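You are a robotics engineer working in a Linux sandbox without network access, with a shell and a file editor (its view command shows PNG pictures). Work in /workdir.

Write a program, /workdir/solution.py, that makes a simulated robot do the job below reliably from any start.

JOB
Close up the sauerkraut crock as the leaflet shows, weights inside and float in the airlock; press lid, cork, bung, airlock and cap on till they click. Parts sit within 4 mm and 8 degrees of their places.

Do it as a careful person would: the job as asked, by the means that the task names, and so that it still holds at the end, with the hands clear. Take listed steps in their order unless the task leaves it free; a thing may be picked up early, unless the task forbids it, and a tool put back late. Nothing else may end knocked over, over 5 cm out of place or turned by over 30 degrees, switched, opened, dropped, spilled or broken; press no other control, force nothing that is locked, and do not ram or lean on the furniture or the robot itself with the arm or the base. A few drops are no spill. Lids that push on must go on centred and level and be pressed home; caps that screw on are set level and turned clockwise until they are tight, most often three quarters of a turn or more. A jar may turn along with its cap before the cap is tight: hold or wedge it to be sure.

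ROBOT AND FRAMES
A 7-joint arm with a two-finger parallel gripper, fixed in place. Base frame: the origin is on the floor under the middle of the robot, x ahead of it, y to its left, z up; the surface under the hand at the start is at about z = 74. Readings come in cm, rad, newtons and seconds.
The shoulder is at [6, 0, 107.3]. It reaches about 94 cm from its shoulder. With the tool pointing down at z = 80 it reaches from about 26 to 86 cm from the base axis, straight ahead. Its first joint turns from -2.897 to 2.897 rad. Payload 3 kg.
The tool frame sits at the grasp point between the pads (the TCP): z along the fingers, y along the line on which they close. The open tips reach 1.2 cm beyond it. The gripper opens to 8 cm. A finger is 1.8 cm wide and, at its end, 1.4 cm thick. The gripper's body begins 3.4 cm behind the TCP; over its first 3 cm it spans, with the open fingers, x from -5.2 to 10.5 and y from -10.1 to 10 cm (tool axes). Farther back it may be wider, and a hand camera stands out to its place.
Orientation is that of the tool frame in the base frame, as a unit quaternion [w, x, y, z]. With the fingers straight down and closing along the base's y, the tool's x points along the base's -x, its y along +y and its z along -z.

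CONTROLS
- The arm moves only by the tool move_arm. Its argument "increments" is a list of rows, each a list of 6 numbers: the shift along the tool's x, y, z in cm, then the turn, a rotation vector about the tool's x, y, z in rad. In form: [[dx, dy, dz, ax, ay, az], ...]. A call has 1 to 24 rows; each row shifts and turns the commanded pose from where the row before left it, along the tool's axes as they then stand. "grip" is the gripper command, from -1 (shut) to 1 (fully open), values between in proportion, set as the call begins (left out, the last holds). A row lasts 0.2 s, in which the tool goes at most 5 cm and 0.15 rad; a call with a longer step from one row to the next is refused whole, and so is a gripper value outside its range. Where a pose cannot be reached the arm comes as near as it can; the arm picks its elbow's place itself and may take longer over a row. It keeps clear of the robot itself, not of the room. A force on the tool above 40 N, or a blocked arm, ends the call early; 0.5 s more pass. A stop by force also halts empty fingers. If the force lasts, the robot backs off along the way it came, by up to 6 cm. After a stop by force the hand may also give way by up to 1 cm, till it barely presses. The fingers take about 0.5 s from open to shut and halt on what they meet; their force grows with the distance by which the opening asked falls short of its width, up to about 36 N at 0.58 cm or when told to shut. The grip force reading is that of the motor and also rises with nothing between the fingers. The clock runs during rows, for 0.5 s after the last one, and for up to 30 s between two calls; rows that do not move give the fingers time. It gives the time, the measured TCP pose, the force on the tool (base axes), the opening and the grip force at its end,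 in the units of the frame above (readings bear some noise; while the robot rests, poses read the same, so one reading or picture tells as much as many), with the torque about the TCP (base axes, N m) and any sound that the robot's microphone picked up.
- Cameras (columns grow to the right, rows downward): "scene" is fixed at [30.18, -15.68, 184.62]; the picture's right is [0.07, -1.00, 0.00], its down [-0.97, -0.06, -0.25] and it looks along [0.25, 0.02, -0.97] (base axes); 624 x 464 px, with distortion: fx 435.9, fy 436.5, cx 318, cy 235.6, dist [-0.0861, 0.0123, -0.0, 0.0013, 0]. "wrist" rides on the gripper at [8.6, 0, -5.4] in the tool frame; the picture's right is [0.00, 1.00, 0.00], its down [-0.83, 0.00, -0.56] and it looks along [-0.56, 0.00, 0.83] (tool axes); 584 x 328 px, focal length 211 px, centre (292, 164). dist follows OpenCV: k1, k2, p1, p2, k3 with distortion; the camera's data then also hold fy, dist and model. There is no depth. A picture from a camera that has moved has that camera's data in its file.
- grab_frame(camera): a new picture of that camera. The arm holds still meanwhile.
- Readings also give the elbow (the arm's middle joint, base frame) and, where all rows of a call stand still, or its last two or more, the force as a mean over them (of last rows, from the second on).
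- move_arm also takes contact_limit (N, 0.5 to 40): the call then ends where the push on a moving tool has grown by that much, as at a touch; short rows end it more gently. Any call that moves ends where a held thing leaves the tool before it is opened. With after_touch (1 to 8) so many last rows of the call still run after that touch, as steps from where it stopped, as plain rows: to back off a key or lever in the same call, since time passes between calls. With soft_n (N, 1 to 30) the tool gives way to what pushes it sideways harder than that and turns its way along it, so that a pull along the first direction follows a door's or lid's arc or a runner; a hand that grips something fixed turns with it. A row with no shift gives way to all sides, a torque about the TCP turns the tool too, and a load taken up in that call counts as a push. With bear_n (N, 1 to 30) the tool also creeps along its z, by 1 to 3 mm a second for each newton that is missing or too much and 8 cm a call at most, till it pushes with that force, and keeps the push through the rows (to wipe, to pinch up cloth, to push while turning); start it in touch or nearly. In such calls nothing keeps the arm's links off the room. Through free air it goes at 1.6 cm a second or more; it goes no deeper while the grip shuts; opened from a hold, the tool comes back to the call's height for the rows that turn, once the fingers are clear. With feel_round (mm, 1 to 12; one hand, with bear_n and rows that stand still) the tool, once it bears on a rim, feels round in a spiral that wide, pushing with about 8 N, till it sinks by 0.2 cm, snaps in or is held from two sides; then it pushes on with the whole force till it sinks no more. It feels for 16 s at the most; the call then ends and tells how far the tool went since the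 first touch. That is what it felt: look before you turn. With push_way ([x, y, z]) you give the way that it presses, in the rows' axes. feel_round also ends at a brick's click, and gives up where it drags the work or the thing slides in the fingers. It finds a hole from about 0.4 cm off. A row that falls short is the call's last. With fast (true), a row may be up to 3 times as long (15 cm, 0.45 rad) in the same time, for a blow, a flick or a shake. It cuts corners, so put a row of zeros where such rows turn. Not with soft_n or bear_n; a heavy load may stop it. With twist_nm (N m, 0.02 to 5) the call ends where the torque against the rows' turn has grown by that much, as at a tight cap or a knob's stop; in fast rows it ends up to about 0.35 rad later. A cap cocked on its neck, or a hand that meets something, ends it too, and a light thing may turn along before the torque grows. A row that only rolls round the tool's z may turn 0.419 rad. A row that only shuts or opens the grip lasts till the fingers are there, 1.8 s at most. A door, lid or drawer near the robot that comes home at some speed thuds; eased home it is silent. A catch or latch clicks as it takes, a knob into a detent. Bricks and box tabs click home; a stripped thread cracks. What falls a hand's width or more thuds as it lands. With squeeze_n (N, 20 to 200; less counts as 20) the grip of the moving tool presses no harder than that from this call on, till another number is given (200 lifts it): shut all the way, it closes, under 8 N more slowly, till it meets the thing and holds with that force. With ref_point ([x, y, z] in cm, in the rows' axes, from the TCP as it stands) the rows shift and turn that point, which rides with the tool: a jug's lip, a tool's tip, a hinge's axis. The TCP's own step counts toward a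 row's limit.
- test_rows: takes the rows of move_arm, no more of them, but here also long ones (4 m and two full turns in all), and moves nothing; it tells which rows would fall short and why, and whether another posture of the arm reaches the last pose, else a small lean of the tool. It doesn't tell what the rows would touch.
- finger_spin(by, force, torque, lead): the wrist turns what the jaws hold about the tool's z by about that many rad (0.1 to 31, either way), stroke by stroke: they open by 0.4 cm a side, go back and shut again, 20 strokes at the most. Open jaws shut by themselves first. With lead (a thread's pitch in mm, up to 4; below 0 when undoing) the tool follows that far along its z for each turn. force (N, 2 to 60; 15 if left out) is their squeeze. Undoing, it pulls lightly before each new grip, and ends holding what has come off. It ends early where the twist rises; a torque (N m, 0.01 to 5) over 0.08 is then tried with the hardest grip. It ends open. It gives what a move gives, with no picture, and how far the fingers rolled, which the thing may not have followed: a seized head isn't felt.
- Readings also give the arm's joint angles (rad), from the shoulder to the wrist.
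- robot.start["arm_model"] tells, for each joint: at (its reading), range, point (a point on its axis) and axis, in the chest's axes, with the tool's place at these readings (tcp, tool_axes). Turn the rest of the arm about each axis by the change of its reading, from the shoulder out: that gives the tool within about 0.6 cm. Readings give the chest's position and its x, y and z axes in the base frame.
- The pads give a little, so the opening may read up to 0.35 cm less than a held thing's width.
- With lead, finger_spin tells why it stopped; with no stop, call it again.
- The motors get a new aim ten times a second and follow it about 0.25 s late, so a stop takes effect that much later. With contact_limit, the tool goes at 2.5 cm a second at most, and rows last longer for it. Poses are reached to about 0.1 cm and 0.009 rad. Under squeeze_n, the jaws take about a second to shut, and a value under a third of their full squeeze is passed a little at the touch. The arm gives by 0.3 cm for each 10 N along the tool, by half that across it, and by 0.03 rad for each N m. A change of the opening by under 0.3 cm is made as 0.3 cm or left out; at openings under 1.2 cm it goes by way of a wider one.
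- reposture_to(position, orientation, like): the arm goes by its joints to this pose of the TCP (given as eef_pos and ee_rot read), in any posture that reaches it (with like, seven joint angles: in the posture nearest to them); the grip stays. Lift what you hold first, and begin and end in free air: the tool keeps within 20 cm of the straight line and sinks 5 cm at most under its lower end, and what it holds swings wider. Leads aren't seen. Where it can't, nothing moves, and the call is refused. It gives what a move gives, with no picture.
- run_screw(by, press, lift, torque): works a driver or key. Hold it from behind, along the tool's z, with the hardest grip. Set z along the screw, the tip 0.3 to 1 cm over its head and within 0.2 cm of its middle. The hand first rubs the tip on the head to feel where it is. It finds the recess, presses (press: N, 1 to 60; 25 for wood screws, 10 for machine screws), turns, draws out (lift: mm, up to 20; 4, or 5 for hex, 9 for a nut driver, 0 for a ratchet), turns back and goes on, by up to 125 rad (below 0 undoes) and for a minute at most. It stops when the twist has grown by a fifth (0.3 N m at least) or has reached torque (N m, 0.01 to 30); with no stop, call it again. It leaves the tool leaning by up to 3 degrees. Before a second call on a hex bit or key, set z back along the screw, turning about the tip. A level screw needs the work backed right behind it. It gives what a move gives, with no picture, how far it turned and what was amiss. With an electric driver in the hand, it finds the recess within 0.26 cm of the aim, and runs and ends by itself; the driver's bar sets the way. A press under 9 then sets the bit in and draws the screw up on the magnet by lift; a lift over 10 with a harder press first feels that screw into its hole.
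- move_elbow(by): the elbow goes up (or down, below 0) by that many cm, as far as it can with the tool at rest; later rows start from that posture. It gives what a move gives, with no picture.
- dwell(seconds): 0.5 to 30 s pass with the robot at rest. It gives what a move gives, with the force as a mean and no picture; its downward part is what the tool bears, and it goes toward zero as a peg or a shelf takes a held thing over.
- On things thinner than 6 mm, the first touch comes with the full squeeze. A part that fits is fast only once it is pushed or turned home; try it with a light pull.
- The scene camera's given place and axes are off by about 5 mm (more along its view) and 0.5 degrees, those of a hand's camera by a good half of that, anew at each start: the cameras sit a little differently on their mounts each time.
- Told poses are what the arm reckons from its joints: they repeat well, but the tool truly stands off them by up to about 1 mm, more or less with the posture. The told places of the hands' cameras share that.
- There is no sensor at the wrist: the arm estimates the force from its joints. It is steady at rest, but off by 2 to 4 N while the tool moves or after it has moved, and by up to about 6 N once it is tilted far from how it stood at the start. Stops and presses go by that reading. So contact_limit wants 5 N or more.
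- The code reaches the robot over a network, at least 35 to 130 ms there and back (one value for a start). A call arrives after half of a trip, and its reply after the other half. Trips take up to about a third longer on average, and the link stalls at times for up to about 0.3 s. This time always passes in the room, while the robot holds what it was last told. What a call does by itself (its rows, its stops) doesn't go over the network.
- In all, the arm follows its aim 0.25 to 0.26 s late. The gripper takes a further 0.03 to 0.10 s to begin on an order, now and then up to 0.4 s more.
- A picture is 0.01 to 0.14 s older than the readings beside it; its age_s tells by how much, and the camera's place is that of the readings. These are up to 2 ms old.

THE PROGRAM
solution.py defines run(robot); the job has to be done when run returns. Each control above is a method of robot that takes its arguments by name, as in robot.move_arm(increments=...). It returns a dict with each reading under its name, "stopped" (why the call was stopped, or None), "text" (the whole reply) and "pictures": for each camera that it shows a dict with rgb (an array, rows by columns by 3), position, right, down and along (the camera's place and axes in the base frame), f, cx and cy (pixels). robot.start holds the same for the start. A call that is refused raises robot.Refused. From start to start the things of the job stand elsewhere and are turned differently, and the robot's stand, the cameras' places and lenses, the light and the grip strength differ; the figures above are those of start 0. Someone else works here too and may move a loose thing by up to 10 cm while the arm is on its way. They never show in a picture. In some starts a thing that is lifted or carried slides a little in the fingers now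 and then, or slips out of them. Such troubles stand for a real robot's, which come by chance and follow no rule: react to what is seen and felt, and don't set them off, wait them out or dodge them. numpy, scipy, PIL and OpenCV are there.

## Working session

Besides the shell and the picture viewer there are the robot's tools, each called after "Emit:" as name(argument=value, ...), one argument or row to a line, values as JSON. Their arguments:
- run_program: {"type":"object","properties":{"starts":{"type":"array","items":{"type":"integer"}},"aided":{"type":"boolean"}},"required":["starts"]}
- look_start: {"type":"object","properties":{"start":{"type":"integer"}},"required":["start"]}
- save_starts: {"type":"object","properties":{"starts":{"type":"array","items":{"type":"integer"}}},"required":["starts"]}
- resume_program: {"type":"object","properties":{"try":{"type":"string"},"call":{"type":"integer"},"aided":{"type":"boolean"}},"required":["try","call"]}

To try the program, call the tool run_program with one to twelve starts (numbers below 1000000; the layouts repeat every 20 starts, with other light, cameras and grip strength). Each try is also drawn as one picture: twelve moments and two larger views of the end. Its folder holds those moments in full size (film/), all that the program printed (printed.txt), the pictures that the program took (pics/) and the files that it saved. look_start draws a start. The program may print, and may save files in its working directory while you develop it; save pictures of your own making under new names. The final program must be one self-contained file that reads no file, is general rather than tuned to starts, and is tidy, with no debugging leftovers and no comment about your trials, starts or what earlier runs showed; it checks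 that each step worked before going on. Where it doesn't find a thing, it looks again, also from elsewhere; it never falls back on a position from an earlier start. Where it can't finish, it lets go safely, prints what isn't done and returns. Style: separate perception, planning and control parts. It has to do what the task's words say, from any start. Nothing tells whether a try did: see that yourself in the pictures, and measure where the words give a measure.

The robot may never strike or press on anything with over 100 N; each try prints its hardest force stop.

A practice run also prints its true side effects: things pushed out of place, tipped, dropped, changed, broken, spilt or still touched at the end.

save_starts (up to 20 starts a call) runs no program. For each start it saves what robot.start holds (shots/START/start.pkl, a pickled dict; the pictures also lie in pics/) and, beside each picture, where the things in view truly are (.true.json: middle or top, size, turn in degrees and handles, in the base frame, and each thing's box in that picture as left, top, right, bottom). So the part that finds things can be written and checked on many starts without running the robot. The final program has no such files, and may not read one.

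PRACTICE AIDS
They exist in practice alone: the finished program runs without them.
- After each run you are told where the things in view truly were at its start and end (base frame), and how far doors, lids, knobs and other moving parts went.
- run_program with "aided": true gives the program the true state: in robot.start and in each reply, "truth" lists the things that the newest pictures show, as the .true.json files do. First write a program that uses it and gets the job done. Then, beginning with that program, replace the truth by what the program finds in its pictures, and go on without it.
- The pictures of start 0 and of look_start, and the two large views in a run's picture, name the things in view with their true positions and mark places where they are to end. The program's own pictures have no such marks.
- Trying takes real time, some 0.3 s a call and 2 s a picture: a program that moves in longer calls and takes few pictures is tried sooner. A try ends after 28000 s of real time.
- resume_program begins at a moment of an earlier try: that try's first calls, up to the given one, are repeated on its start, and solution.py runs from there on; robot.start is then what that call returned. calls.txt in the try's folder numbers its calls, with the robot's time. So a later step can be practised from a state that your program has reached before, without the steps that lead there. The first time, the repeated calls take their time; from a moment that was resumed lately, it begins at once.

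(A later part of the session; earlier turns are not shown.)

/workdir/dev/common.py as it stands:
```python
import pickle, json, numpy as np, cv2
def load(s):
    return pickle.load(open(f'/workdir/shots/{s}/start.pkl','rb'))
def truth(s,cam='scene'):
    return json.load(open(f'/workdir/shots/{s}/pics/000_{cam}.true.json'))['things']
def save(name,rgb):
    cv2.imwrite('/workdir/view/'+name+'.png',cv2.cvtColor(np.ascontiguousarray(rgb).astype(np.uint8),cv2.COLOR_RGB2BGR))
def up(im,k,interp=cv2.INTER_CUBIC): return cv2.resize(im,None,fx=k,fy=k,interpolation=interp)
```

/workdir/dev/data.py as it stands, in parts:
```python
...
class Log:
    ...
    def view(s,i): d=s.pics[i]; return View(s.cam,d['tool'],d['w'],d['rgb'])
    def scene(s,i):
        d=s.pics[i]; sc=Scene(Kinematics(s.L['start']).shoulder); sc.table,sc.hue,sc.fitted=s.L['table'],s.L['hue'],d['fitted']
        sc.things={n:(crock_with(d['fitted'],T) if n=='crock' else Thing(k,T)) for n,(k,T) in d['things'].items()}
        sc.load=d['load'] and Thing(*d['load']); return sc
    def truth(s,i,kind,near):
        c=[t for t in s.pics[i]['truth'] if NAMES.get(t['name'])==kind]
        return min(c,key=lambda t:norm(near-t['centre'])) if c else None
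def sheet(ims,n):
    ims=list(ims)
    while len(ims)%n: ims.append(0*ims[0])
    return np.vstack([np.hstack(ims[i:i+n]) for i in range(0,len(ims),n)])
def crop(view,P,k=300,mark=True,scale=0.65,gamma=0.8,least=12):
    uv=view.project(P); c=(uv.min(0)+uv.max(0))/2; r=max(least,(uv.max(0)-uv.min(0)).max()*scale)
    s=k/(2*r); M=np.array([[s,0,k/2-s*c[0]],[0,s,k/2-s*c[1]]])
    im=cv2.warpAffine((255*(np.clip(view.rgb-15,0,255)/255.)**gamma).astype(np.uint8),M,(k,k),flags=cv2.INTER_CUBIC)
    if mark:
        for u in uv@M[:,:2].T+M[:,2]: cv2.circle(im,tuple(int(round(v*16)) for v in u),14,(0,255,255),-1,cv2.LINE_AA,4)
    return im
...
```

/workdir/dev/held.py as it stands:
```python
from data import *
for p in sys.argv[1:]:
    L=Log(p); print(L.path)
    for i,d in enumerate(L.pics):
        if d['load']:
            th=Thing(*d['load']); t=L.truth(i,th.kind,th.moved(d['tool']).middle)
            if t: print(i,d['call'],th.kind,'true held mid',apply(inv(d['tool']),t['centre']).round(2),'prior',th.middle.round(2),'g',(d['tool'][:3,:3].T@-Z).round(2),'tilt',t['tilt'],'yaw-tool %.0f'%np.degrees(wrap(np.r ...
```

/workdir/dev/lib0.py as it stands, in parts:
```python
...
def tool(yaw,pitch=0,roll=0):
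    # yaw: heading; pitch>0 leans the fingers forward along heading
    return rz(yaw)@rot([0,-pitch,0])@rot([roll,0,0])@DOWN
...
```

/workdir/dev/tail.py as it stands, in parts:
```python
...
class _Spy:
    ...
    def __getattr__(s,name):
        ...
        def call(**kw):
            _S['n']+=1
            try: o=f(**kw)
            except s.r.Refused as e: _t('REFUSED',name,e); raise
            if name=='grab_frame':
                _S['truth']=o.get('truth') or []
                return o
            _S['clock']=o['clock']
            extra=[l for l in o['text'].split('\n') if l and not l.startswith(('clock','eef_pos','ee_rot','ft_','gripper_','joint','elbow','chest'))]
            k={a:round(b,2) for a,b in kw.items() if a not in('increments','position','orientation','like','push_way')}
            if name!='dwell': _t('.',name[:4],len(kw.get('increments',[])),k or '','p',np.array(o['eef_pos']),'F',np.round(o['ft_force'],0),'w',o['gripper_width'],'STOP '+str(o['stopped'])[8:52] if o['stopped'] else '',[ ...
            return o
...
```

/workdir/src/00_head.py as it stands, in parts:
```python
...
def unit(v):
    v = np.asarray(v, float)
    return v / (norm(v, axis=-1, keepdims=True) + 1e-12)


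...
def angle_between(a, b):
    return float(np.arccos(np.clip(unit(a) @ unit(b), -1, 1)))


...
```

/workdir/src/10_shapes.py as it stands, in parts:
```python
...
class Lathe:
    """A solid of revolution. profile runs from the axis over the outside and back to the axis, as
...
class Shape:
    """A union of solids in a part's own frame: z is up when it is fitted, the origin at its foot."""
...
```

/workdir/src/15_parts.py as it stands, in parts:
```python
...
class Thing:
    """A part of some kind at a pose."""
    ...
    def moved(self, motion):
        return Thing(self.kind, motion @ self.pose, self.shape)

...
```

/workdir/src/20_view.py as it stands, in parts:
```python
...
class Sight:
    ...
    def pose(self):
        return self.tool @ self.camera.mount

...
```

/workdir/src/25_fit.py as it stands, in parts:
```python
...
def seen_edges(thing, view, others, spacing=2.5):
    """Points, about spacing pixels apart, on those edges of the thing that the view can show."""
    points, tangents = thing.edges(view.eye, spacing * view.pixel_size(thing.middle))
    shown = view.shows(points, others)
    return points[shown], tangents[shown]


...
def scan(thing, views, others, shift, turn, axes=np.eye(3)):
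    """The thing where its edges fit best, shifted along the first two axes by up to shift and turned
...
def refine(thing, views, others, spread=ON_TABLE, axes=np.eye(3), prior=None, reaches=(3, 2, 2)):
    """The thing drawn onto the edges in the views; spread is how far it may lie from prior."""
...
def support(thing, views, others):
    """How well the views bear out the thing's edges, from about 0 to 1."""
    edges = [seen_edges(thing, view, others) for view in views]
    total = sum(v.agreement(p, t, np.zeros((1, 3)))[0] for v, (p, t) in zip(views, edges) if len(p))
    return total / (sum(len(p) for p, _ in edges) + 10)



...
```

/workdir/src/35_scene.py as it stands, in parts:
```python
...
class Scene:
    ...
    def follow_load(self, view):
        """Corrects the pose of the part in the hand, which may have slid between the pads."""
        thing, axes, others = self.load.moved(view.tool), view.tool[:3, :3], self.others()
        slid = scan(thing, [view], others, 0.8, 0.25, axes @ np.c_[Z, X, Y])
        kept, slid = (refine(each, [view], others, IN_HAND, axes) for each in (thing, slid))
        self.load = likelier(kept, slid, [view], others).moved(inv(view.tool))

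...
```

```bash
cd /workdir; cat > dev/tr <<'EOF'
#!/bin/bash
# tr run [from] [to] [all]
f=$(ls -d /workdir/runs/$1*|head -1)/trace.txt
awk -v a=${2:-0} -v b=${3:-99999} '/^ *[0-9]+ +[0-9.]+ /{on=($1>=a&&$1<=b)} on' $f | if [ -z "$4" ]; then grep -v ' \. \(repo\|move\).* w [0-9.]* *$\|pic \|> check_n\|< picks\|> watch\|> fetch'; else cat; fi | sed -E 's/^ *([0-9]+) +[0-9.]+ +/\1 /; s/ \([0-9]+s\)//; s/\[ +/[/g; s/  +/ /g; s/STOP in row [0-9]+: the force on the tool changed.*by/TOUCH/; s/ at \[[^]]*\] err/ err/' | cut -c1-170
EOF
chmod +x dev/tr; dev/tr 018_start2 28 | grep -v 'follow_load\|locate crock\|TOUCH'; python dev/held.py 018_start2 | cut -c1-130
```

```text
28 < search 
 crock err [-0.07 0.11 0. ] tilt 0.0/0 yaw 0/98.0
 lid err [-0.12 0.09 0. ] tilt 0.0/0 yaw -163/-163.0
 plate err [0.04 0.05 0. ] tilt 0.0/0 yaw 0/-153.0
 stand err [-0.13 0.02 0. ] tilt 0.0/0 yaw 0/-90.0
 first weight err [-0.02 0.05 0. ] tilt 0.0/0 yaw 106/107.0
 second weight err [0.02 0.08 0. ] tilt 0.0/0 yaw -37/-38.0
 airlock err [-0.05 -0.01 0. ] tilt 90.0/90 yaw 17/-72.0
 cap err [-0.02 -0.02 0.05] tilt 0.0/0 yaw 0/32.0
 bung err [-0.01 0.03 -0.05] tilt 0.0/0 yaw -0/70.0
 float err [-0.14 0.06 0. ] tilt 0.0/0 yaw 0/104.0
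 cork err [-0.11 0.04 0.03] tilt 85.0/85 yaw 25/-156.0
28 > fit plate
31 < locate plate True err [-0.01 -0.03 0. ] tilt 0.0/0 yaw -0/-153.0 sup [0.79] n [209]
31 < direct_pick plate 1.5 [0. -0.]
31 > take plate
37 < locate plate True err [-0.06 -0.02 0. ] tilt 0.0/0 yaw -0/-153.0 sup [0.78 0.78] n [210, 322]
43 > insert plate
43 > line_up plate
52 < line_up plate 0.5235987755983009 left 6.42
52 > feel_for_hole plate
57 < note_touch [0.05 0.02 -0.01] rim 5.60 True
57 < insert plate None left -0.01
57 > let_go plate
60 > inspect plate
64 < locate_on_seat plate True err [-0.07 0.02 -0.17] tilt 0.2/0 yaw 30/-121.0 off [0.04 0. -0.02] sup [0.84] n [238]
64 < inspect plate True 
64 > fit first weight
67 < locate first weight True err [-0.03 -0.03 0. ] tilt 0.0/0 yaw 108/107.0 sup [0.4] n [194]
67 < direct_pick first weight 1.0 [0. -90.]
67 > take first weight
73 < locate first weight True err [-0.03 0.01 0. ] tilt 0.0/0 yaw 107/107.0 sup [0.37 0.66] n [194, 339]
79 > insert first weight
79 > line_up first weight
89 < line_up first weight 1.8325957145940492 left 5.88
89 > feel_for_hole first weight
93 < note_touch [-0.01 0.08 0.17] rim 5.10 True
93 < insert first weight None left 0.18
93 > let_go first weight
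96 > inspect first weight
99 < locate_on_seat first weight True err [0.02 0.01 -0.2 ] tilt 0.8/0 yaw 105/105.0 off [-0.08 0. 0.03] sup [0.59] n [234]
99 < inspect first weight True 
99 > fit second weight
103 < locate second weight True err [0.02 0. 0. ] tilt 0.0/0 yaw -37/-38.0 sup [0.36] n [194]
103 < direct_pick second weight 1.0 [0. 90.]
103 > take second weight
108 < locate second weight True err [0. -0.02 0. ] tilt 0.0/0 yaw -37/-38.0 sup [0.37 0.65] n [193, 394]
114 . move 4 p [69.52 -35.24 92.54] F [-2. 2. -2.] w 0.0 STOP in row 4: the held thing left the tool; the ['heard: thud']
114 !! Setback it slipped out of the fingers
114 !! Setback it slipped out of the fingers
114 !! Setback it slipped out of the fingers
114 > recover second weight
115 > seek second weight
118 < search 
 second weight err [-0.01 -0.08 0. ] tilt 0.0/0 yaw -40/-41.0
119 > fit second weight
122 < locate second weight True err [0.01 0.05 0. ] tilt 0.0/0 yaw -41/-41.0 sup [0.37] n [194]
122 < direct_pick second weight 1.0 [0. 90.]
122 > take second weight
127 < locate second weight True err [-0.02 -0.01 0. ] tilt 0.0/0 yaw -40/-41.0 sup [0.35 0.64] n [195, 400]
133 > insert second weight
133 > line_up second weight
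143 < line_up second weight 0.0 left 5.87
143 > feel_for_hole second weight
147 < note_touch [0.04 0.06 0.06] rim 5.10 True
147 < insert second weight None left 0.07
147 > let_go second weight
150 > inspect second weight
154 < locate_on_seat second weight True err [-0.01 -0.02 -0.17] tilt 0.2/0 yaw -75/-75.0 off [-0.14 -0.04 0. ] sup [0.63] n [213]
154 < inspect second weight True 
154 > fit lid
157 < locate lid True err [-0.12 0.01 0. ] tilt 0.0/0 yaw -163/-163.0 sup [0.84] n [298]
157 < direct_pick lid 0.4 [0. -150.]
157 > take lid
163 < locate lid True err [-0.14 -0.03 0. ] tilt 0.0/0 yaw -163/-163.0 sup [0.83 0.82] n [298, 518]
168 . move 5 p [60.67 14.36 81.77] F [-4. -1. -2.] w 0.0 STOP in row 4: the held thing left the tool; the 
168 !! Setback it slipped out of the fingers
168 !! Setback it slipped out of the fingers
168 !! Setback it slipped out of the fingers
168 > recover lid
169 > seek lid
172 < search 
 lid err [-0. -0.02 0. ] tilt 0.0/0 yaw -162/-163.0
173 > fit lid
176 < locate lid True err [-0.01 -0.01 0. ] tilt 0.0/0 yaw -162/-163.0 sup [0.87] n [298]
176 < direct_pick lid 0.3 [0. -150.]
176 > take lid
181 < locate lid True err [-0.05 -0.06 0. ] tilt 0.0/0 yaw -162/-163.0 sup [0.84 0.82] n [298, 519]
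187 > insert lid
187 > line_up lid
196 < line_up lid 1.3089969389957492 left 1.63
196 > feel_for_hole lid
198 < note_touch [-0.01 -0.01 0.16] rim 0.80 True
199 . move 10 {'bear_n': 28} p [56.44 -5.34 88.27] F [-3. 1. 0.] w 4.38 STOP in row 5: the force on the tool passed its l ['heard: snap', 'stops so far: 1, the hardest at
199 < insert lid None left -0.35
199 > let_go lid
200 . move 1 {'grip': 0.32} p [56.44 -5.35 88.27] F [-2. 0. -0.] w 5.25 ['stops so far: 1, the hardest at 40 N']
201 . move 4 p [56.43 -5.34 91.26] F [-2. 1. -1.] w 5.25 ['stops so far: 1, the hardest at 40 N']
202 . move 1 p [56.4 -5.35 93.19] F [-0. -0. -2.] w 5.25 ['stops so far: 1, the hardest at 40 N']
202 > inspect lid
203 . repo 0 p [55.66 0.17 95.78] F [-1. 1. 0.] w 5.25 ['stops so far: 1, the hardest at 40 N']
205 < locate_on_seat lid True err [-0.07 -0. -0.09] tilt 0.0/0 yaw 177/177.0 off [-0.02 -0.04 0.1 ] sup [0.87] n [383]
205 < inspect lid True 
205 > fit cork
206 . repo 0 p [58.5 36.03 89.9 ] F [-1. 0. -0.] w 5.25 ['stops so far: 1, the hardest at 40 N']
208 < locate cork True err [-0.11 0.03 0.03] tilt 85.0/85 yaw 24/-156.0 sup [0.57] n [53]
208 < direct_pick cork 2.4 [70. 0.]
208 > take cork
209 . move 1 {'grip': 0.0} p [58.43 36.11 89.91] F [-2. -0. -1.] w 3.95 ['stops so far: 1, the hardest at 40 N']
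210 . repo 0 p [62.72 33.52 91.51] F [-2. 3. -2.] w 3.95 ['stops so far: 1, the hardest at 40 N']
211 . repo 0 p [64.74 33.18 93.77] F [-1. 2. 0.] w 3.95 ['stops so far: 1, the hardest at 40 N']
212 . move 9 p [64.76 33.01 81.36] F [-1. 1. -2.] w 3.95 ['stops so far: 1, the hardest at 40 N']
214 < locate cork False err [5.29 2.13 0.03] tilt 85.0/85 yaw 24/-83.0 sup [0.57 0. ] n [53, 78]
214 !! Setback it has moved
214 !! Setback it has moved
214 !! Setback it has moved
214 > recover cork
215 . move 5 p [64.67 32.99 93.77] F [-1. 1. -2.] w 3.95 ['stops so far: 1, the hardest at 40 N']
215 > fit cork
216 . repo 0 p [63.78 32.98 90.83] F [-1. 1. 0.] w 3.95 ['stops so far: 1, the hardest at 40 N']
218 < locate cork False err [5.29 2.13 0.03] tilt 85.0/85 yaw 24/-83.0 sup [-0.] n [50]
219 . repo 0 p [63.43 32.73 89.48] F [-2. 2. -0.] w 3.95 ['stops so far: 1, the hardest at 40 N']
220 . repo 0 p [62.99 32.4 88.23] F [-2. 3. -1.] w 3.95 ['stops so far: 1, the hardest at 40 N']
221 . repo 0 p [62.5 31.71 87.17] F [-0. 3. -2.] w 3.95 ['stops so far: 1, the hardest at 40 N']
223 < locate cork False err [5.29 2.13 0.03] tilt 85.0/85 yaw 24/-83.0 sup [0.] n [61]
223 > seek cork
224 . repo 0 p [56.75 33.13 97.85] F [-3. -1. -2.] w 3.95 ['stops so far: 1, the hardest at 40 N']
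226 < search 
 cork err [-0.04 -0.09 0.03] tilt 85.0/85 yaw 7/-83.0
227 . repo 0 p [51.41 30.9 89.83] F [-1. 2. -0.] w 3.95 ['stops so far: 1, the hardest at 40 N']
229 < locate cork True err [-0.11 -0.04 0.03] tilt 85.0/85 yaw 8/-83.0 sup [0.56] n [53]
229 < direct_pick cork 2.5 [70. 0.]
229 > take cork
230 . move 1 {'grip': 0.0} p [51.45 30.87 89.84] F [-2. 2. -1.] w 3.95 ['stops so far: 1, the hardest at 40 N']
231 . repo 0 p [57.38 28.46 91.3 ] F [-3. 2. -3.] w 3.95 ['stops so far: 1, the hardest at 40 N']
232 . repo 0 p [59.53 28. 92.11] F [-2. 2. -1.] w 3.95 ['stops so far: 1, the hardest at 40 N']
233 . repo 0 p [59.58 30.29 93.75] F [-1. 2. -1.] w 3.95 ['stops so far: 1, the hardest at 40 N']
234 . move 9 p [59.52 30.24 81.39] F [-0. 1. -2.] w 3.95 ['stops so far: 1, the hardest at 40 N']
236 < locate cork True err [-0.11 -0.05 0.03] tilt 85.0/85 yaw 8/-83.0 sup [0.56 0.59] n [53, 78]
237 . move 11 {'contact_limit': 8} p [58.16 30.09 76.23] F [1. 0. -2.] w 3.95 ['stops so far: 1, the hardest at 40 N']
238 . move 5 {'contact_limit': 8} p [58.04 30. 75.66] F [0. 0. -2.] w 3.95 ['stops so far: 1, the hardest at 40 N']
239 . move 1 {'grip': -1} p [58.04 30.01 75.66] F [0. 1. -2.] w 1.96 ['stops so far: 1, the hardest at 40 N']
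240 . move 4 p [58.01 30.02 77.12] F [1. 1. -3.] w 1.96 ['stops so far: 1, the hardest at 40 N']
241 . move 5 p [59.6 30.17 81.36] F [1. 1. -2.] w 1.96 ['stops so far: 1, the hardest at 40 N']
242 . move 6 p [59.47 30.18 93.98] F [-3. 0. -2.] w 1.96 ['stops so far: 1, the hardest at 40 N']
242 > insert cork
242 > line_up cork
245 . repo 0 p [57.65 19.35 94.58] F [-1. 1. -1.] w 1.96 ['stops so far: 1, the hardest at 40 N']
246 . repo 0 p [55.38 10.77 96.52] F [1. 2. 2.] w 1.96 ['stops so far: 1, the hardest at 40 N']
247 . repo 0 p [53.49 2.82 99.16] F [-1. 4. -2.] w 1.96 ['stops so far: 1, the hardest at 40 N']
248 . repo 0 p [51.06 -5.9 101.81] F [0. 2. -2.] w 1.96 ['stops so far: 1, the hardest at 40 N']
249 . move 10 p [50.99 -5.92 92.63] F [-2. 2. -1.] w 1.96 ['stops so far: 1, the hardest at 40 N']
252 . move 2 p [50.96 -6.14 90.92] F [-0. 1. -1.] w 1.89 ['stops so far: 1, the hardest at 40 N']
254 < line_up cork -2.094395102393195 left 1.57
254 > feel_for_hole cork
255 . move 3 p [51.01 -5.98 90.5 ] F [1. 3. 0.] w 1.89 ['stops so far: 1, the hardest at 40 N']
256 < note_touch [0.05 0.01 1.08] rim 0.95 False
257 . move 1 p [51.03 -5.94 90.68] F [-0. 2. 1.] w 1.89 ['stops so far: 1, the hardest at 40 N']
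258 . move 1 p [50.81 -5.98 90.72] F [-0. 3. 1.] w 1.89 ['stops so far: 1, the hardest at 40 N']
259 < note_touch [-0.19 -0.03 1.17] rim 0.95 False
260 . move 1 p [50.8 -5.98 90.74] F [0. 3. 0.] w 1.89 ['stops so far: 1, the hardest at 40 N']
261 . move 2 p [51.03 -6.03 90.77] F [0. 3. 0.] w 1.89 ['stops so far: 1, the hardest at 40 N']
262 < note_touch [0.05 -0.15 1.18] rim 0.95 False
263 . move 1 p [51.04 -6.07 90.77] F [1. 2. 1.] w 1.89 ['stops so far: 1, the hardest at 40 N']
264 . move 2 p [50.99 -5.72 90.8 ] F [-0. 2. 1.] w 1.89 ['stops so far: 1, the hardest at 40 N']
265 < note_touch [-0.01 0.22 0.95] rim 0.95 False
266 . move 2 p [50.89 -5.81 90.85] F [-1. 3. 2.] w 1.89 ['stops so far: 1, the hardest at 40 N']
267 . move 2 p [51.1 -5.67 90.78] F [-1. 3. 2.] w 1.89 ['stops so far: 1, the hardest at 40 N']
268 < note_touch [0.12 0.25 0.38] rim 0.95 True
268 < insert cork None left 0.37
268 > let_go cork
269 . move 1 {'grip': -0.3} p [51.01 -5.75 89.74] F [-0. 2. -0.] w 2.8 ['stops so far: 1, the hardest at 40 N']
270 . move 4 p [51. -5.72 92.76] F [1. 3. -2.] w 2.8 ['stops so far: 1, the hardest at 40 N']
271 . move 4 p [50.96 -5.76 101.75] F [-1. 4. -2.] w 2.8 ['stops so far: 1, the hardest at 40 N']
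271 > inspect cork
272 . repo 0 p [46.2 -0.28 101.21] F [0. 3. -3.] w 2.8 ['stops so far: 1, the hardest at 40 N']
273 . repo 0 p [43.11 -1.28 101.65] F [0. 0. -1.] w 2.8 ['stops so far: 1, the hardest at 40 N']
274 . repo 0 p [45.39 -3.17 98.1 ] F [0. 2. -0.] w 2.8 ['stops so far: 1, the hardest at 40 N']
275 . repo 0 p [50.82 0.41 97.25] F [-1. 2. -2.] w 2.8 ['stops so far: 1, the hardest at 40 N']
277 < locate_on_seat cork True err [-0.16 -0.18 0.08] tilt 0.0/11 yaw 56/-46.0 off [-0.22 -0.29 0.5 ] sup [0.43] n [31]
278 . repo 0 p [50.37 -5.64 102.37] F [-1. -0. -0.] w 2.8 ['stops so far: 1, the hardest at 40 N']
280 < locate_on_seat cork True err [-0.15 -0.19 -0.39] tilt 0.3/11 yaw 56/-46.0 off [-0.22 -0.28 0.08] sup [0.41 0.43] n [30, 40]
280 < inspect cork True 
280 > thumb_press cork
281 . move 1 {'grip': -1.0} p [50.35 -5.61 102.33] F [-1. 0. -1.] w 0.0 ['stops so far: 1, the hardest at 40 N']
282 . repo 0 p [51.38 -5.44 94.47] F [-1. 2. -2.] w 0.0 ['stops so far: 1, the hardest at 40 N']
283 . move 3 p [51.32 -5.36 92.4 ] F [-1. 1. -1.] w 0.0 ['stops so far: 1, the hardest at 40 N']
285 REFUSED move_arm 32 is not a number from 1 to 30
285 !! Refused 32 is not a number from 1 to 30
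285 !! Refused 32 is not a number from 1 to 30
Traceback (most recent call last):
 File "solution.py", line 1931, in run
 job=_S['job']=Job(_Spy(robot)); job.run()
 ~~~~~~~^^
 File "solution.py", line 1849, in run
 self.persist(self.fit, name)
 ~~~~~~~~~~~~^^^^^^^^^^^^^^^^
 File "solution.py", line 1827, in persist
 return step(name)
 File "solution.py", line 1895, in g
 try: r=f(self,*a,**k)
 ~^^^^^^^^^^^^^
 File "solution.py", line 1788, in fit
 self.thumb_press(name)
 ~~~~~~~~~~~~~~~~^^^^^^
 File "solution.py", line 1895, in g
 try: r=f(self,*a,**k)
 ~^^^^^^^^^^^^^
 File "solution.py", line 1762, in thumb_press
 self.arm.press(PRESS_FORCE + 4)
 ~~~~~~~~~~~~~~^^^^^^^^^^^^^^^^^
 File "solution.py", line 1498, in press
 self.note(self.robot.move_arm(increments=[self.STILL] * 10, bear_n=force, push_way=down, **options))
 ~~~~~~~~~~~~~~~~~~~^^^^^^^^^^^^^^^^^^^^^^^^^^^^^^^^^^^^^^^^^^^^^^^^^^^^^^^^^^^^^^^^^^^^^^
 File "solution.py", line 1872, in call
 try: o=f(**kw)
 ~^^^^^^
Refused: 32 is not a number from 1 to 30

/workdir/runs/018_start2
11 45 plate true held mid [-0.12 -0.    1.1 ] prior [-0.08  0.    1.09] g [-0. -0.  1.] tilt 0 yaw-tool 133 w 1.75
12 49 plate true held mid [-0.15  0.01  1.05] prior [-0.09  0.    1.17] g [0. 0. 1.] tilt 0 yaw-tool 133 w 1.75
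13 52 plate true held mid [-0.11 -0.02  1.09] prior [-0.1   0.    1.17] g [ 0.   -0.01  1.  ] tilt 0 yaw-tool 133 w 1.75
17 81 weight true held mid [ 0.01 -0.    1.36] prior [ 0.05 -0.01  1.38] g [ 0. -0.  1.] tilt 0 yaw-tool 0 w 1.19
18 86 weight true held mid [-0.01 -0.07  1.38] prior [-0.13 -0.    1.52] g [0.01 0.   1.  ] tilt 1 yaw-tool 0 w 1.19
19 89 weight true held mid [-0.05  0.01  1.4 ] prior [-0.13 -0.01  1.51] g [ 0.01 -0.    1.  ] tilt 1 yaw-tool 0 w 1.19
26 135 weight true held mid [ 0.01 -0.03  1.43] prior [ 0.04 -0.01  1.42] g [-0. -0.  1.] tilt 0 yaw-tool 180 w 1.19
27 140 weight true held mid [ 0.02 -0.01  1.37] prior [-0.2  -0.03  1.62] g [ 0.01 -0.01  1.  ] tilt 1 yaw-tool 180 w 1.19
28 143 weight true held mid [-0.03 -0.01  1.36] prior [-0.2  -0.02  1.61] g [ 0.01 -0.    1.  ] tilt 0 yaw-tool 180 w 1.19
35 189 lid true held mid [-0.09 -0.01  1.57] prior [-0.02  0.    1.29] g [-0.  0.  1.] tilt 0 yaw-tool 57 w 4.38
36 193 lid true held mid [-0.1  -0.05  1.62] prior [-0.09  0.01  1.7 ] g [-0.01 -0.    1.  ] tilt 0 yaw-tool 54 w 4.34
37 196 lid true held mid [-0.13 -0.06  1.65] prior [-0.07  0.01  1.8 ] g [-0.01 -0.    1.  ] tilt 0 yaw-tool 54 w 4.34
46 244 cork true held mid [ 0.88 -0.03  0.92] prior [ 0.94 -0.    1.  ] g [-0.26  0.    0.96] tilt 86 yaw-tool 180 w 1.96
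47 251 cork true held mid [ 0.86 -0.09  0.98] prior [ 0.78 -0.    1.08] g [0.98 0.   0.2 ] tilt 8 yaw-tool -180 w 1.96
48 254 cork true held mid [ 0.99 -0.04  0.79] prior [0.78 0.   1.08] g [0.98 0.   0.2 ] tilt 10 yaw-tool 167 w 1.89
```

```bash
cd /workdir; sed -i "s/not e.startswith(('stopped','mean force'))/not e.startswith(('stopped','mean force','stops so'))/" dev/tail.py; sed -i "s/| if \[ -z/| sed \"s\/ \\\\['stops so far[^]]*\\\\]\/ \/\" | uniq | if [ -z/" dev/tr; cat dev/tr | tail -1 | cut -c1-200; dev/tr 018_start2 244 254 | grep follow; dev/tr 018_start3 28 | grep -v 'locate crock\|TOUCH\|> line_up\|> feel\|> let_go\|> insp\|> insert\|< insp\|< insert' | head -60; cd dev; cat > v3.py <<'EOF'
from data import *
L=Log(sys.argv[1]); ims=[]
for i in map(int,sys.argv[2:]):
    v=L.view(i); sc=L.scene(i); a=sc.load.moved(v.tool); sc.follow_load(v); th=sc.load.moved(v.tool)
    P=seen_edges(th,v,[],3)[0]
    ims+= [crop(v,P,400,False,0.9),crop(v,P,400,True,0.9)]
save('t',np.vstack([np.hstack(ims[::2]),np.hstack(ims[1::2])]))
EOF
python v3.py 018_start2 46 47 48
```

```text
awk -v a=${2:-0} -v b=${3:-99999} '/^ *[0-9]+ +[0-9.]+ /{on=($1>=a&&$1<=b)} on' $f | sed "s/ \['stops so far[^]]*\]/ /" | uniq | if [ -z "$4" ]; then grep -v ' \. \(repo\|move\).* w [0-9.]* *$\|pic \|
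244 < follow_load None held [2.1 -0. 1.35] err [0.06 0.03 -0.19] tilt 93.6/86 yaw -170/-82.0 sup 0.54
251 < follow_load None held [2.1 0. 1.35] err [-0.02 0.15 0.06] tilt 0.3/8 yaw 57/-33.0 sup 0.52
254 < follow_load None held [2.12 -0.01 1.4 ] err [0.18 0.33 0.12] tilt 0.0/10 yaw 57/-46.0 sup 0.14
28 < search 
 crock err [-0.08 0.02 0. ] tilt 0.0/0 yaw -0/-103.0
 lid err [-0.19 0.01 0. ] tilt 0.0/0 yaw -98/-98.0
 plate err [-0.23 0.04 0. ] tilt 0.0/0 yaw -0/-35.0
 stand err [-0.21 0.06 0. ] tilt 0.0/0 yaw 0/-90.0
 first weight err [-0.16 0.06 0. ] tilt 0.0/0 yaw -82/-82.0
 second weight err [-0.14 0.13 0. ] tilt 0.0/0 yaw 173/173.0
 airlock err [-0.22 -0. 0. ] tilt 90.0/90 yaw 74/-16.0
 cap err [-0.29 -0.12 0.05] tilt 0.0/0 yaw -0/-132.0
 bung err [-0.2 -0.03 -0.05] tilt 0.0/0 yaw -0/-149.0
 float err [-0.14 -0.08 0. ] tilt 0.0/0 yaw 0/-71.0
 cork err [-0.1 -0.2 0.03] tilt 85.0/85 yaw 18/-163.0
28 > fit plate
31 < locate plate True err [-0.1 0.03 0. ] tilt 0.0/0 yaw -0/-35.0 sup [0.74] n [208]
31 < direct_pick plate 2.0 [0. -0.]
31 > take plate
37 < locate plate True err [-0.09 0.08 0. ] tilt 0.0/0 yaw -0/-35.0 sup [0.75 0.8 ] n [208, 341]
45 < follow_load None held [-0.07 0.01 3.22] err [-0.1 0.08 -0.02] tilt 1.3/1 yaw 0/-34.0 sup 0.78
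49 < follow_load None held [-0.06 0. 3.22] err [-0.13 0.1 0.01] tilt 0.2/1 yaw 15/-19.0 sup 0.76
52 < follow_load None held [-0.07 0.01 3.23] err [-0.06 0.1 0.07] tilt 0.6/1 yaw 15/-19.0 sup 0.77
52 < line_up plate 0.26179938779915135 left 6.43
57 < note_touch [-0.02 0.02 0.04] rim 5.60 True
63 < locate_on_seat plate True err [-0.1 0.1 -0.03] tilt 0.1/0 yaw 15/-18.0 off [-0.04 0.01 -0.06] sup [0.67] n [219]
63 > fit first weight
66 < locate first weight True err [-0. 0.08 0. ] tilt 0.0/0 yaw -82/-82.0 sup [0.32] n [194]
66 < direct_pick first weight 1.0 [0. 90.]
66 > take first weight
73 < locate first weight True err [0.05 0.09 0. ] tilt 0.0/0 yaw -82/-82.0 sup [0.3 0.62] n [194, 392]
81 < follow_load None held [2.98 0. 2.92] err [0.08 0.1 0.09] tilt 0.5/1 yaw -81/-82.0 sup 0.62
85 < follow_load None held [2.98 -0.02 2.9 ] err [0.07 0.13 0.1 ] tilt 0.4/1 yaw -60/-61.0 sup 0.61
88 < follow_load None held [2.98 -0.02 2.9 ] err [0.08 0.08 0. ] tilt 0.0/1 yaw -60/-61.0 sup 0.60
88 < line_up first weight -1.0471975511965965 left 5.87
92 < note_touch [0.12 -0.07 0.07] rim 5.10 True
98 < locate_on_seat first weight True err [0.18 -0.18 0.52] tilt 2.9/0 yaw -61/-61.0 off [0.23 -0.27 0.46] sup [0.58] n [281]
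101 < locate first weight True err [0.1 0.03 0.52] tilt 2.9/0 yaw -61/-61.0 sup [0.64] n [184]
101 < direct_pick first weight 1.9 [0. 90.]
101 > take first weight
106 < locate first weight True err [-0.13 -0.13 0.52] tilt 2.9/0 yaw -62/-61.0 sup [0.55 0.45] n [185, 370]
112 !! Setback it sits off its place
112 > recover first weight
113 > lay_down first weight
119 > fit first weight
122 < locate first weight True err [0.13 -0.13 0.56] tilt 2.3/0 yaw -91/-91.0 sup [0.34] n [192]
122 < direct_pick first weight 0.8 [0. 90.]
122 > take first weight
127 < locate first weight True err [-0.28 0.08 0.56] tilt 2.3/0 yaw -93/-91.0 sup [0.26 0.5 ] n [188, 404]
135 < follow_load None held [2.83 0.09 3.28] err [0.04 0.11 0.1 ] tilt 1.9/1 yaw -91/-91.0 sup 0.58
139 < follow_load None held [2.8 0.09 3.35] err [0.01 0.15 0.06] tilt 1.1/2 yaw -60/-60.0 sup 0.58
142 < follow_load None held [2.74 0.04 3.43] err [0.11 0.11 -0.1 ] tilt 0.7/1 yaw -60/-60.0 sup 0.65
142 < line_up first weight -1.0471975511965965 left 5.80
146 < note_touch [0.02 -0.06 0.03] rim 5.10 True
152 < locate_on_seat first weight True err [-0.01 0.01 -0.01] tilt 1.8/0 yaw -60/-60.0 off [-0.15 -0.14 0.07] sup [0.61] n [276]
152 > fit second weight
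155 < locate second weight True err [0.09 0.03 0. ] tilt 0.0/0 yaw 174/173.0 sup [0.38] n [194]
155 < direct_pick second weight 1.1 [0. -90.]
155 > take second weight
160 < locate second weight True err [0.12 0.06 0. ] tilt 0.0/0 yaw 174/173.0 sup [0.39 0.55] n [194, 368]
165 !! Setback the fingers missed it
165 !! Setback the fingers missed it
165 !! Setback the fingers missed it
```

View /workdir/view/t.png

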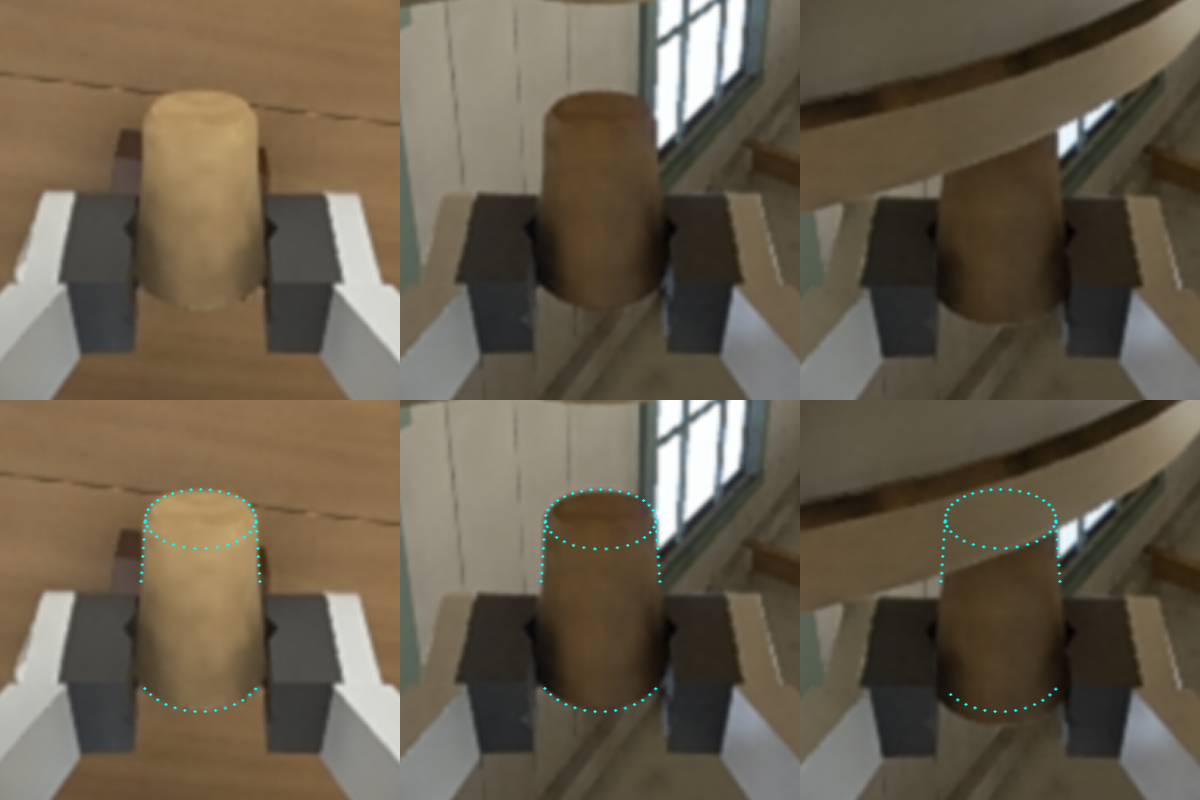

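```bash
cd /workdir; dev/tr 018_start3 160 166 all; dev/tr 018_start3 166 | grep -v 'locate crock\|TOUCH\|> line_up\|> feel\|> let_go\|> insp\|> insert\|< insp\|< insert' | head -52
```

```text
160 pic 30
160 < locate second weight True err [0.12 0.06 0. ] tilt 0.0/0 yaw 174/173.0 sup [0.39 0.55] n [194, 368]
161 . move 11 {'contact_limit': 8} p [71.38 -40.13 77.75] F [-0. -1. 0.] w 3.17 
162 . move 6 {'contact_limit': 8} p [71.3 -40.1 76.93] F [-1. 0. 1.] w 3.17 
163 . move 1 {'grip': -1} p [71.3 -40.11 76.93] F [-1. 0. 1.] w 0.0 
164 . move 1 {'grip': -0.2} p [71.31 -40.11 76.93] F [-1. 0. 0.] w 3.2 
165 . move 7 p [71.33 -40.08 83. ] F [-0. -0. -2.] w 3.2 
165 !! Setback the fingers missed it
165 !! Setback the fingers missed it
165 !! Setback the fingers missed it
165 > recover second weight
166 . move 4 p [68.91 -38.62 90.74] F [-1. -0. -0.] w 3.2 
166 > fit second weight
166 > fetch second weight
166 > watch second weight
166 > fit second weight
169 < locate second weight False err [1.12 -8.64 0. ] tilt 0.0/0 yaw 174/173.0 sup [-0.] n [194]
172 < locate second weight False err [1.12 -8.64 0. ] tilt 0.0/0 yaw 174/173.0 sup [0.01] n [286]
172 > seek second weight
175 < search 
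 second weight err [0.01 -0.17 0. ] tilt 0.0/0 yaw 173/173.0
178 < locate second weight True err [0.09 -0. 0. ] tilt 0.0/0 yaw 173/173.0 sup [0.27] n [193]
178 < direct_pick second weight 1.0 [0. -90.]
178 > take second weight
183 < locate second weight True err [0.1 0.01 0. ] tilt 0.0/0 yaw 174/173.0 sup [0.28 0.54] n [193, 370]
191 < follow_load None held [-3.1 -0.04 2.93] err [0.05 0.13 0.11] tilt 0.8/0 yaw 172/172.0 sup 0.59
196 < follow_load None held [-3.08 -0.04 2.99] err [0. 0.07 0.11] tilt 0.9/1 yaw 121/121.0 sup 0.70
199 < follow_load None held [-3.09 -0.04 2.99] err [0.07 0.09 0.01] tilt 0.3/1 yaw 120/120.0 sup 0.66
199 < line_up second weight 0.0 left 5.93
203 < note_touch [0.09 0.02 0.19] rim 5.10 True
209 < locate_on_seat second weight True err [-0.05 -0.08 -0.06] tilt 0.7/0 yaw 120/120.0 off [-0.05 0.02 -0.05] sup [0.55] n [227]
209 > fit lid
212 < locate lid True err [-0.03 -0.01 0. ] tilt 0.0/0 yaw -99/-98.0 sup [0.84] n [298]
212 < direct_pick lid 0.4 [0. 150.]
212 > take lid
217 < locate lid True err [-0.04 0.03 0. ] tilt 0.0/0 yaw -98/-98.0 sup [0.84 0.8 ] n [298, 508]
225 < follow_load None held [-0.07 -0. 3.01] err [-0.01 0.05 -0. ] tilt 0.7/1 yaw -99/-99.0 sup 0.70
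229 < follow_load None held [-0.07 -0. 3.02] err [-0.05 0.09 0. ] tilt 0.1/0 yaw -121/-121.0 sup 0.65
232 < follow_load None held [-0.07 -0. 3.02] err [-0.07 0.13 -0.02] tilt 0.3/0 yaw -121/-121.0 sup 0.66
232 < line_up lid -1.0471975511965965 left 1.63
234 < note_touch [0.04 0.01 0.2 ] rim 0.80 True
235 . move 10 {'bear_n': 28} p [64.83 -4.7 88.24] F [-11. 0. 26.] w 4.39 ['heard: snap']
242 < locate_on_seat lid True err [0.09 -0.02 0.09] tilt 0.5/0 yaw -121/-121.0 off [0.58 0.58 0.14] sup [0.83] n [423]
245 < locate_on_seat lid True err [0.06 -0. -0.04] tilt 0.4/0 yaw -121/-121.0 off [0.09 0.06 0. ] sup [0.82 0.8 ] n [419, 393]
245 > fit cork
248 < locate cork True err [0.05 -0.07 0.03] tilt 85.0/85 yaw 15/-163.0 sup [0.54] n [53]
248 < direct_pick cork 0.9 [70. 0.]
248 > take cork
253 < locate cork True err [0.01 0.08 0.03] tilt 85.0/85 yaw 17/-163.0 sup [0.47 0.54] n [53, 78]
261 < follow_load None held [2.21 0.02 1.39] err [-0.03 0.07 -0.02] tilt 84.7/85 yaw 15/174.0 sup 0.32
268 < follow_load None held [1.95 0.02 1.45] err [0.18 0.45 0.28] tilt 7.8/1 yaw 59/-123.0 sup 0.65
271 < follow_load None held [1.95 0.01 1.44] err [0.18 0.43 0.36] tilt 0.4/8 yaw 58/-124.0 sup 0.49
271 < line_up cork -3.141592653589793 left 1.67
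273 < note_touch [0.06 -0. 1.16] rim 0.95 False
276 < note_touch [-0.19 0.01 1.34] rim 0.95 False
279 < note_touch [0.16 0.21 0.52] rim 0.95 True
288 < locate_on_seat cork True err [0.02 -0.02 -0.05] tilt 0.0/0 yaw 59/-118.0 off [-0.01 0.05 0. ] sup [0.39] n [30]
288 > thumb_press cork
293 REFUSED move_arm 32 is not a number from 1 to 30
293 !! Refused 32 is not a number from 1 to 30
293 !! Refused 32 is not a number from 1 to 30
Traceback (most recent call last):
 File "solution.py", line 1931, in run
 job=_S['job']=Job(_Spy(robot)); job.run()
 ~~~~~~~^^
 File "solution.py", line 1849, in run
 self.persist(self.fit, name)
```

```bash
cd /workdir/dev; cat > cork0.py <<'EOF'
from data import *
from scipy.optimize import minimize
import data
C=[]
for run,first,idx in (('015',36,(36,37,38)),('018_start2',46,(46,47)),('018_start3',None,None)):
    L=Log(run)
    if first is None: idx=[i for i,d in enumerate(L.pics) if d['load'] and d['load'][0]=='cork'][:2]; first=idx[0]
    for i in idx:
        v=L.view(i); th=L.scene(first).load.moved(v.tool); t=L.truth(i,'cork',th.middle); th=th.moved(pose(t['centre']-th.middle))
        print(run,i,t['tilt'],np.degrees(angle_between(th.pose[:3,2],Z))); C.append((v,th.pose))
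def shape(p):
    f,z0,t,z1,fs,ts=p
    return Shape(Lathe([(0,z0),(f,z0),(t,z1),(0,z1)],[(f,z0),(t,z1)],[((fs,0.3),(ts,2.55))]))
def fitall(p,show=False):
    sh=shape(p); tot=[]; ims=[]
    for v,T in C:
        th=Thing('cork',T,sh); ray=unit(th.middle-v.eye); a=np.c_[v.tool[:3,1],np.cross(ray,v.tool[:3,1]),ray]
        th=scan(th,[v],[],0.25,0,a); th=refine(th,[v],[],np.array([.1,.1,0,0,0,0]),a); tot.append(support(th,[v],[]))
        if show: P=seen_edges(th,v,[],3)[0]; ims+=[crop(v,P,300,True,0.75)]; print((th.pose[:3,3]-T[:3,3])@a)
    if show: save('t',sheet(ims,4)); print(np.array(tot))
    return np.mean(tot)
p=np.array([.78,.05,1.0,2.67,.84,1.04]); best=fitall(p)
for st in (.06,.03,.03,.015):
    for k in range(6):
        for d in (-st,st):
            q=p.copy(); q[k]+=d; f=fitall(q)
            if f>best: p,best=q,f
    print(p,best)
fitall(p,True)
EOF
python cork0.py
```

```text
015 36 84 84.49304366506254
015 37 0 0.8164330242207772
015 38 1 1.8959636693253321
018_start2 46 86 85.46468083159478
018_start2 47 8 8.13033424841305
018_start3 49 85 84.74286093533999
018_start3 50 1 0.19591722839502132
[ 0.72 -0.01  1.    2.67  0.78  0.98] 0.5410637336183594
[ 0.72 -0.01  1.    2.64  0.81  0.98] 0.5444100643190216
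[ 0.72 -0.01  1.    2.64  0.81  0.98] 0.5444100643190216
[ 0.72  -0.025  1.     2.64   0.81   0.98 ] 0.5461114696322437
[-0.008  0.065  0.   ]
[-0.021 -0.083  0.   ]
[ 0.023 -0.058 -0.   ]
[ 0.024 -0.05  -0.   ]
[ 0.096 -0.015 -0.001]
[ 0.075  0.011 -0.001]
[ 0.077  0.017 -0.001]
[0.659 0.581 0.554 0.525 0.575 0.324 0.605]
```

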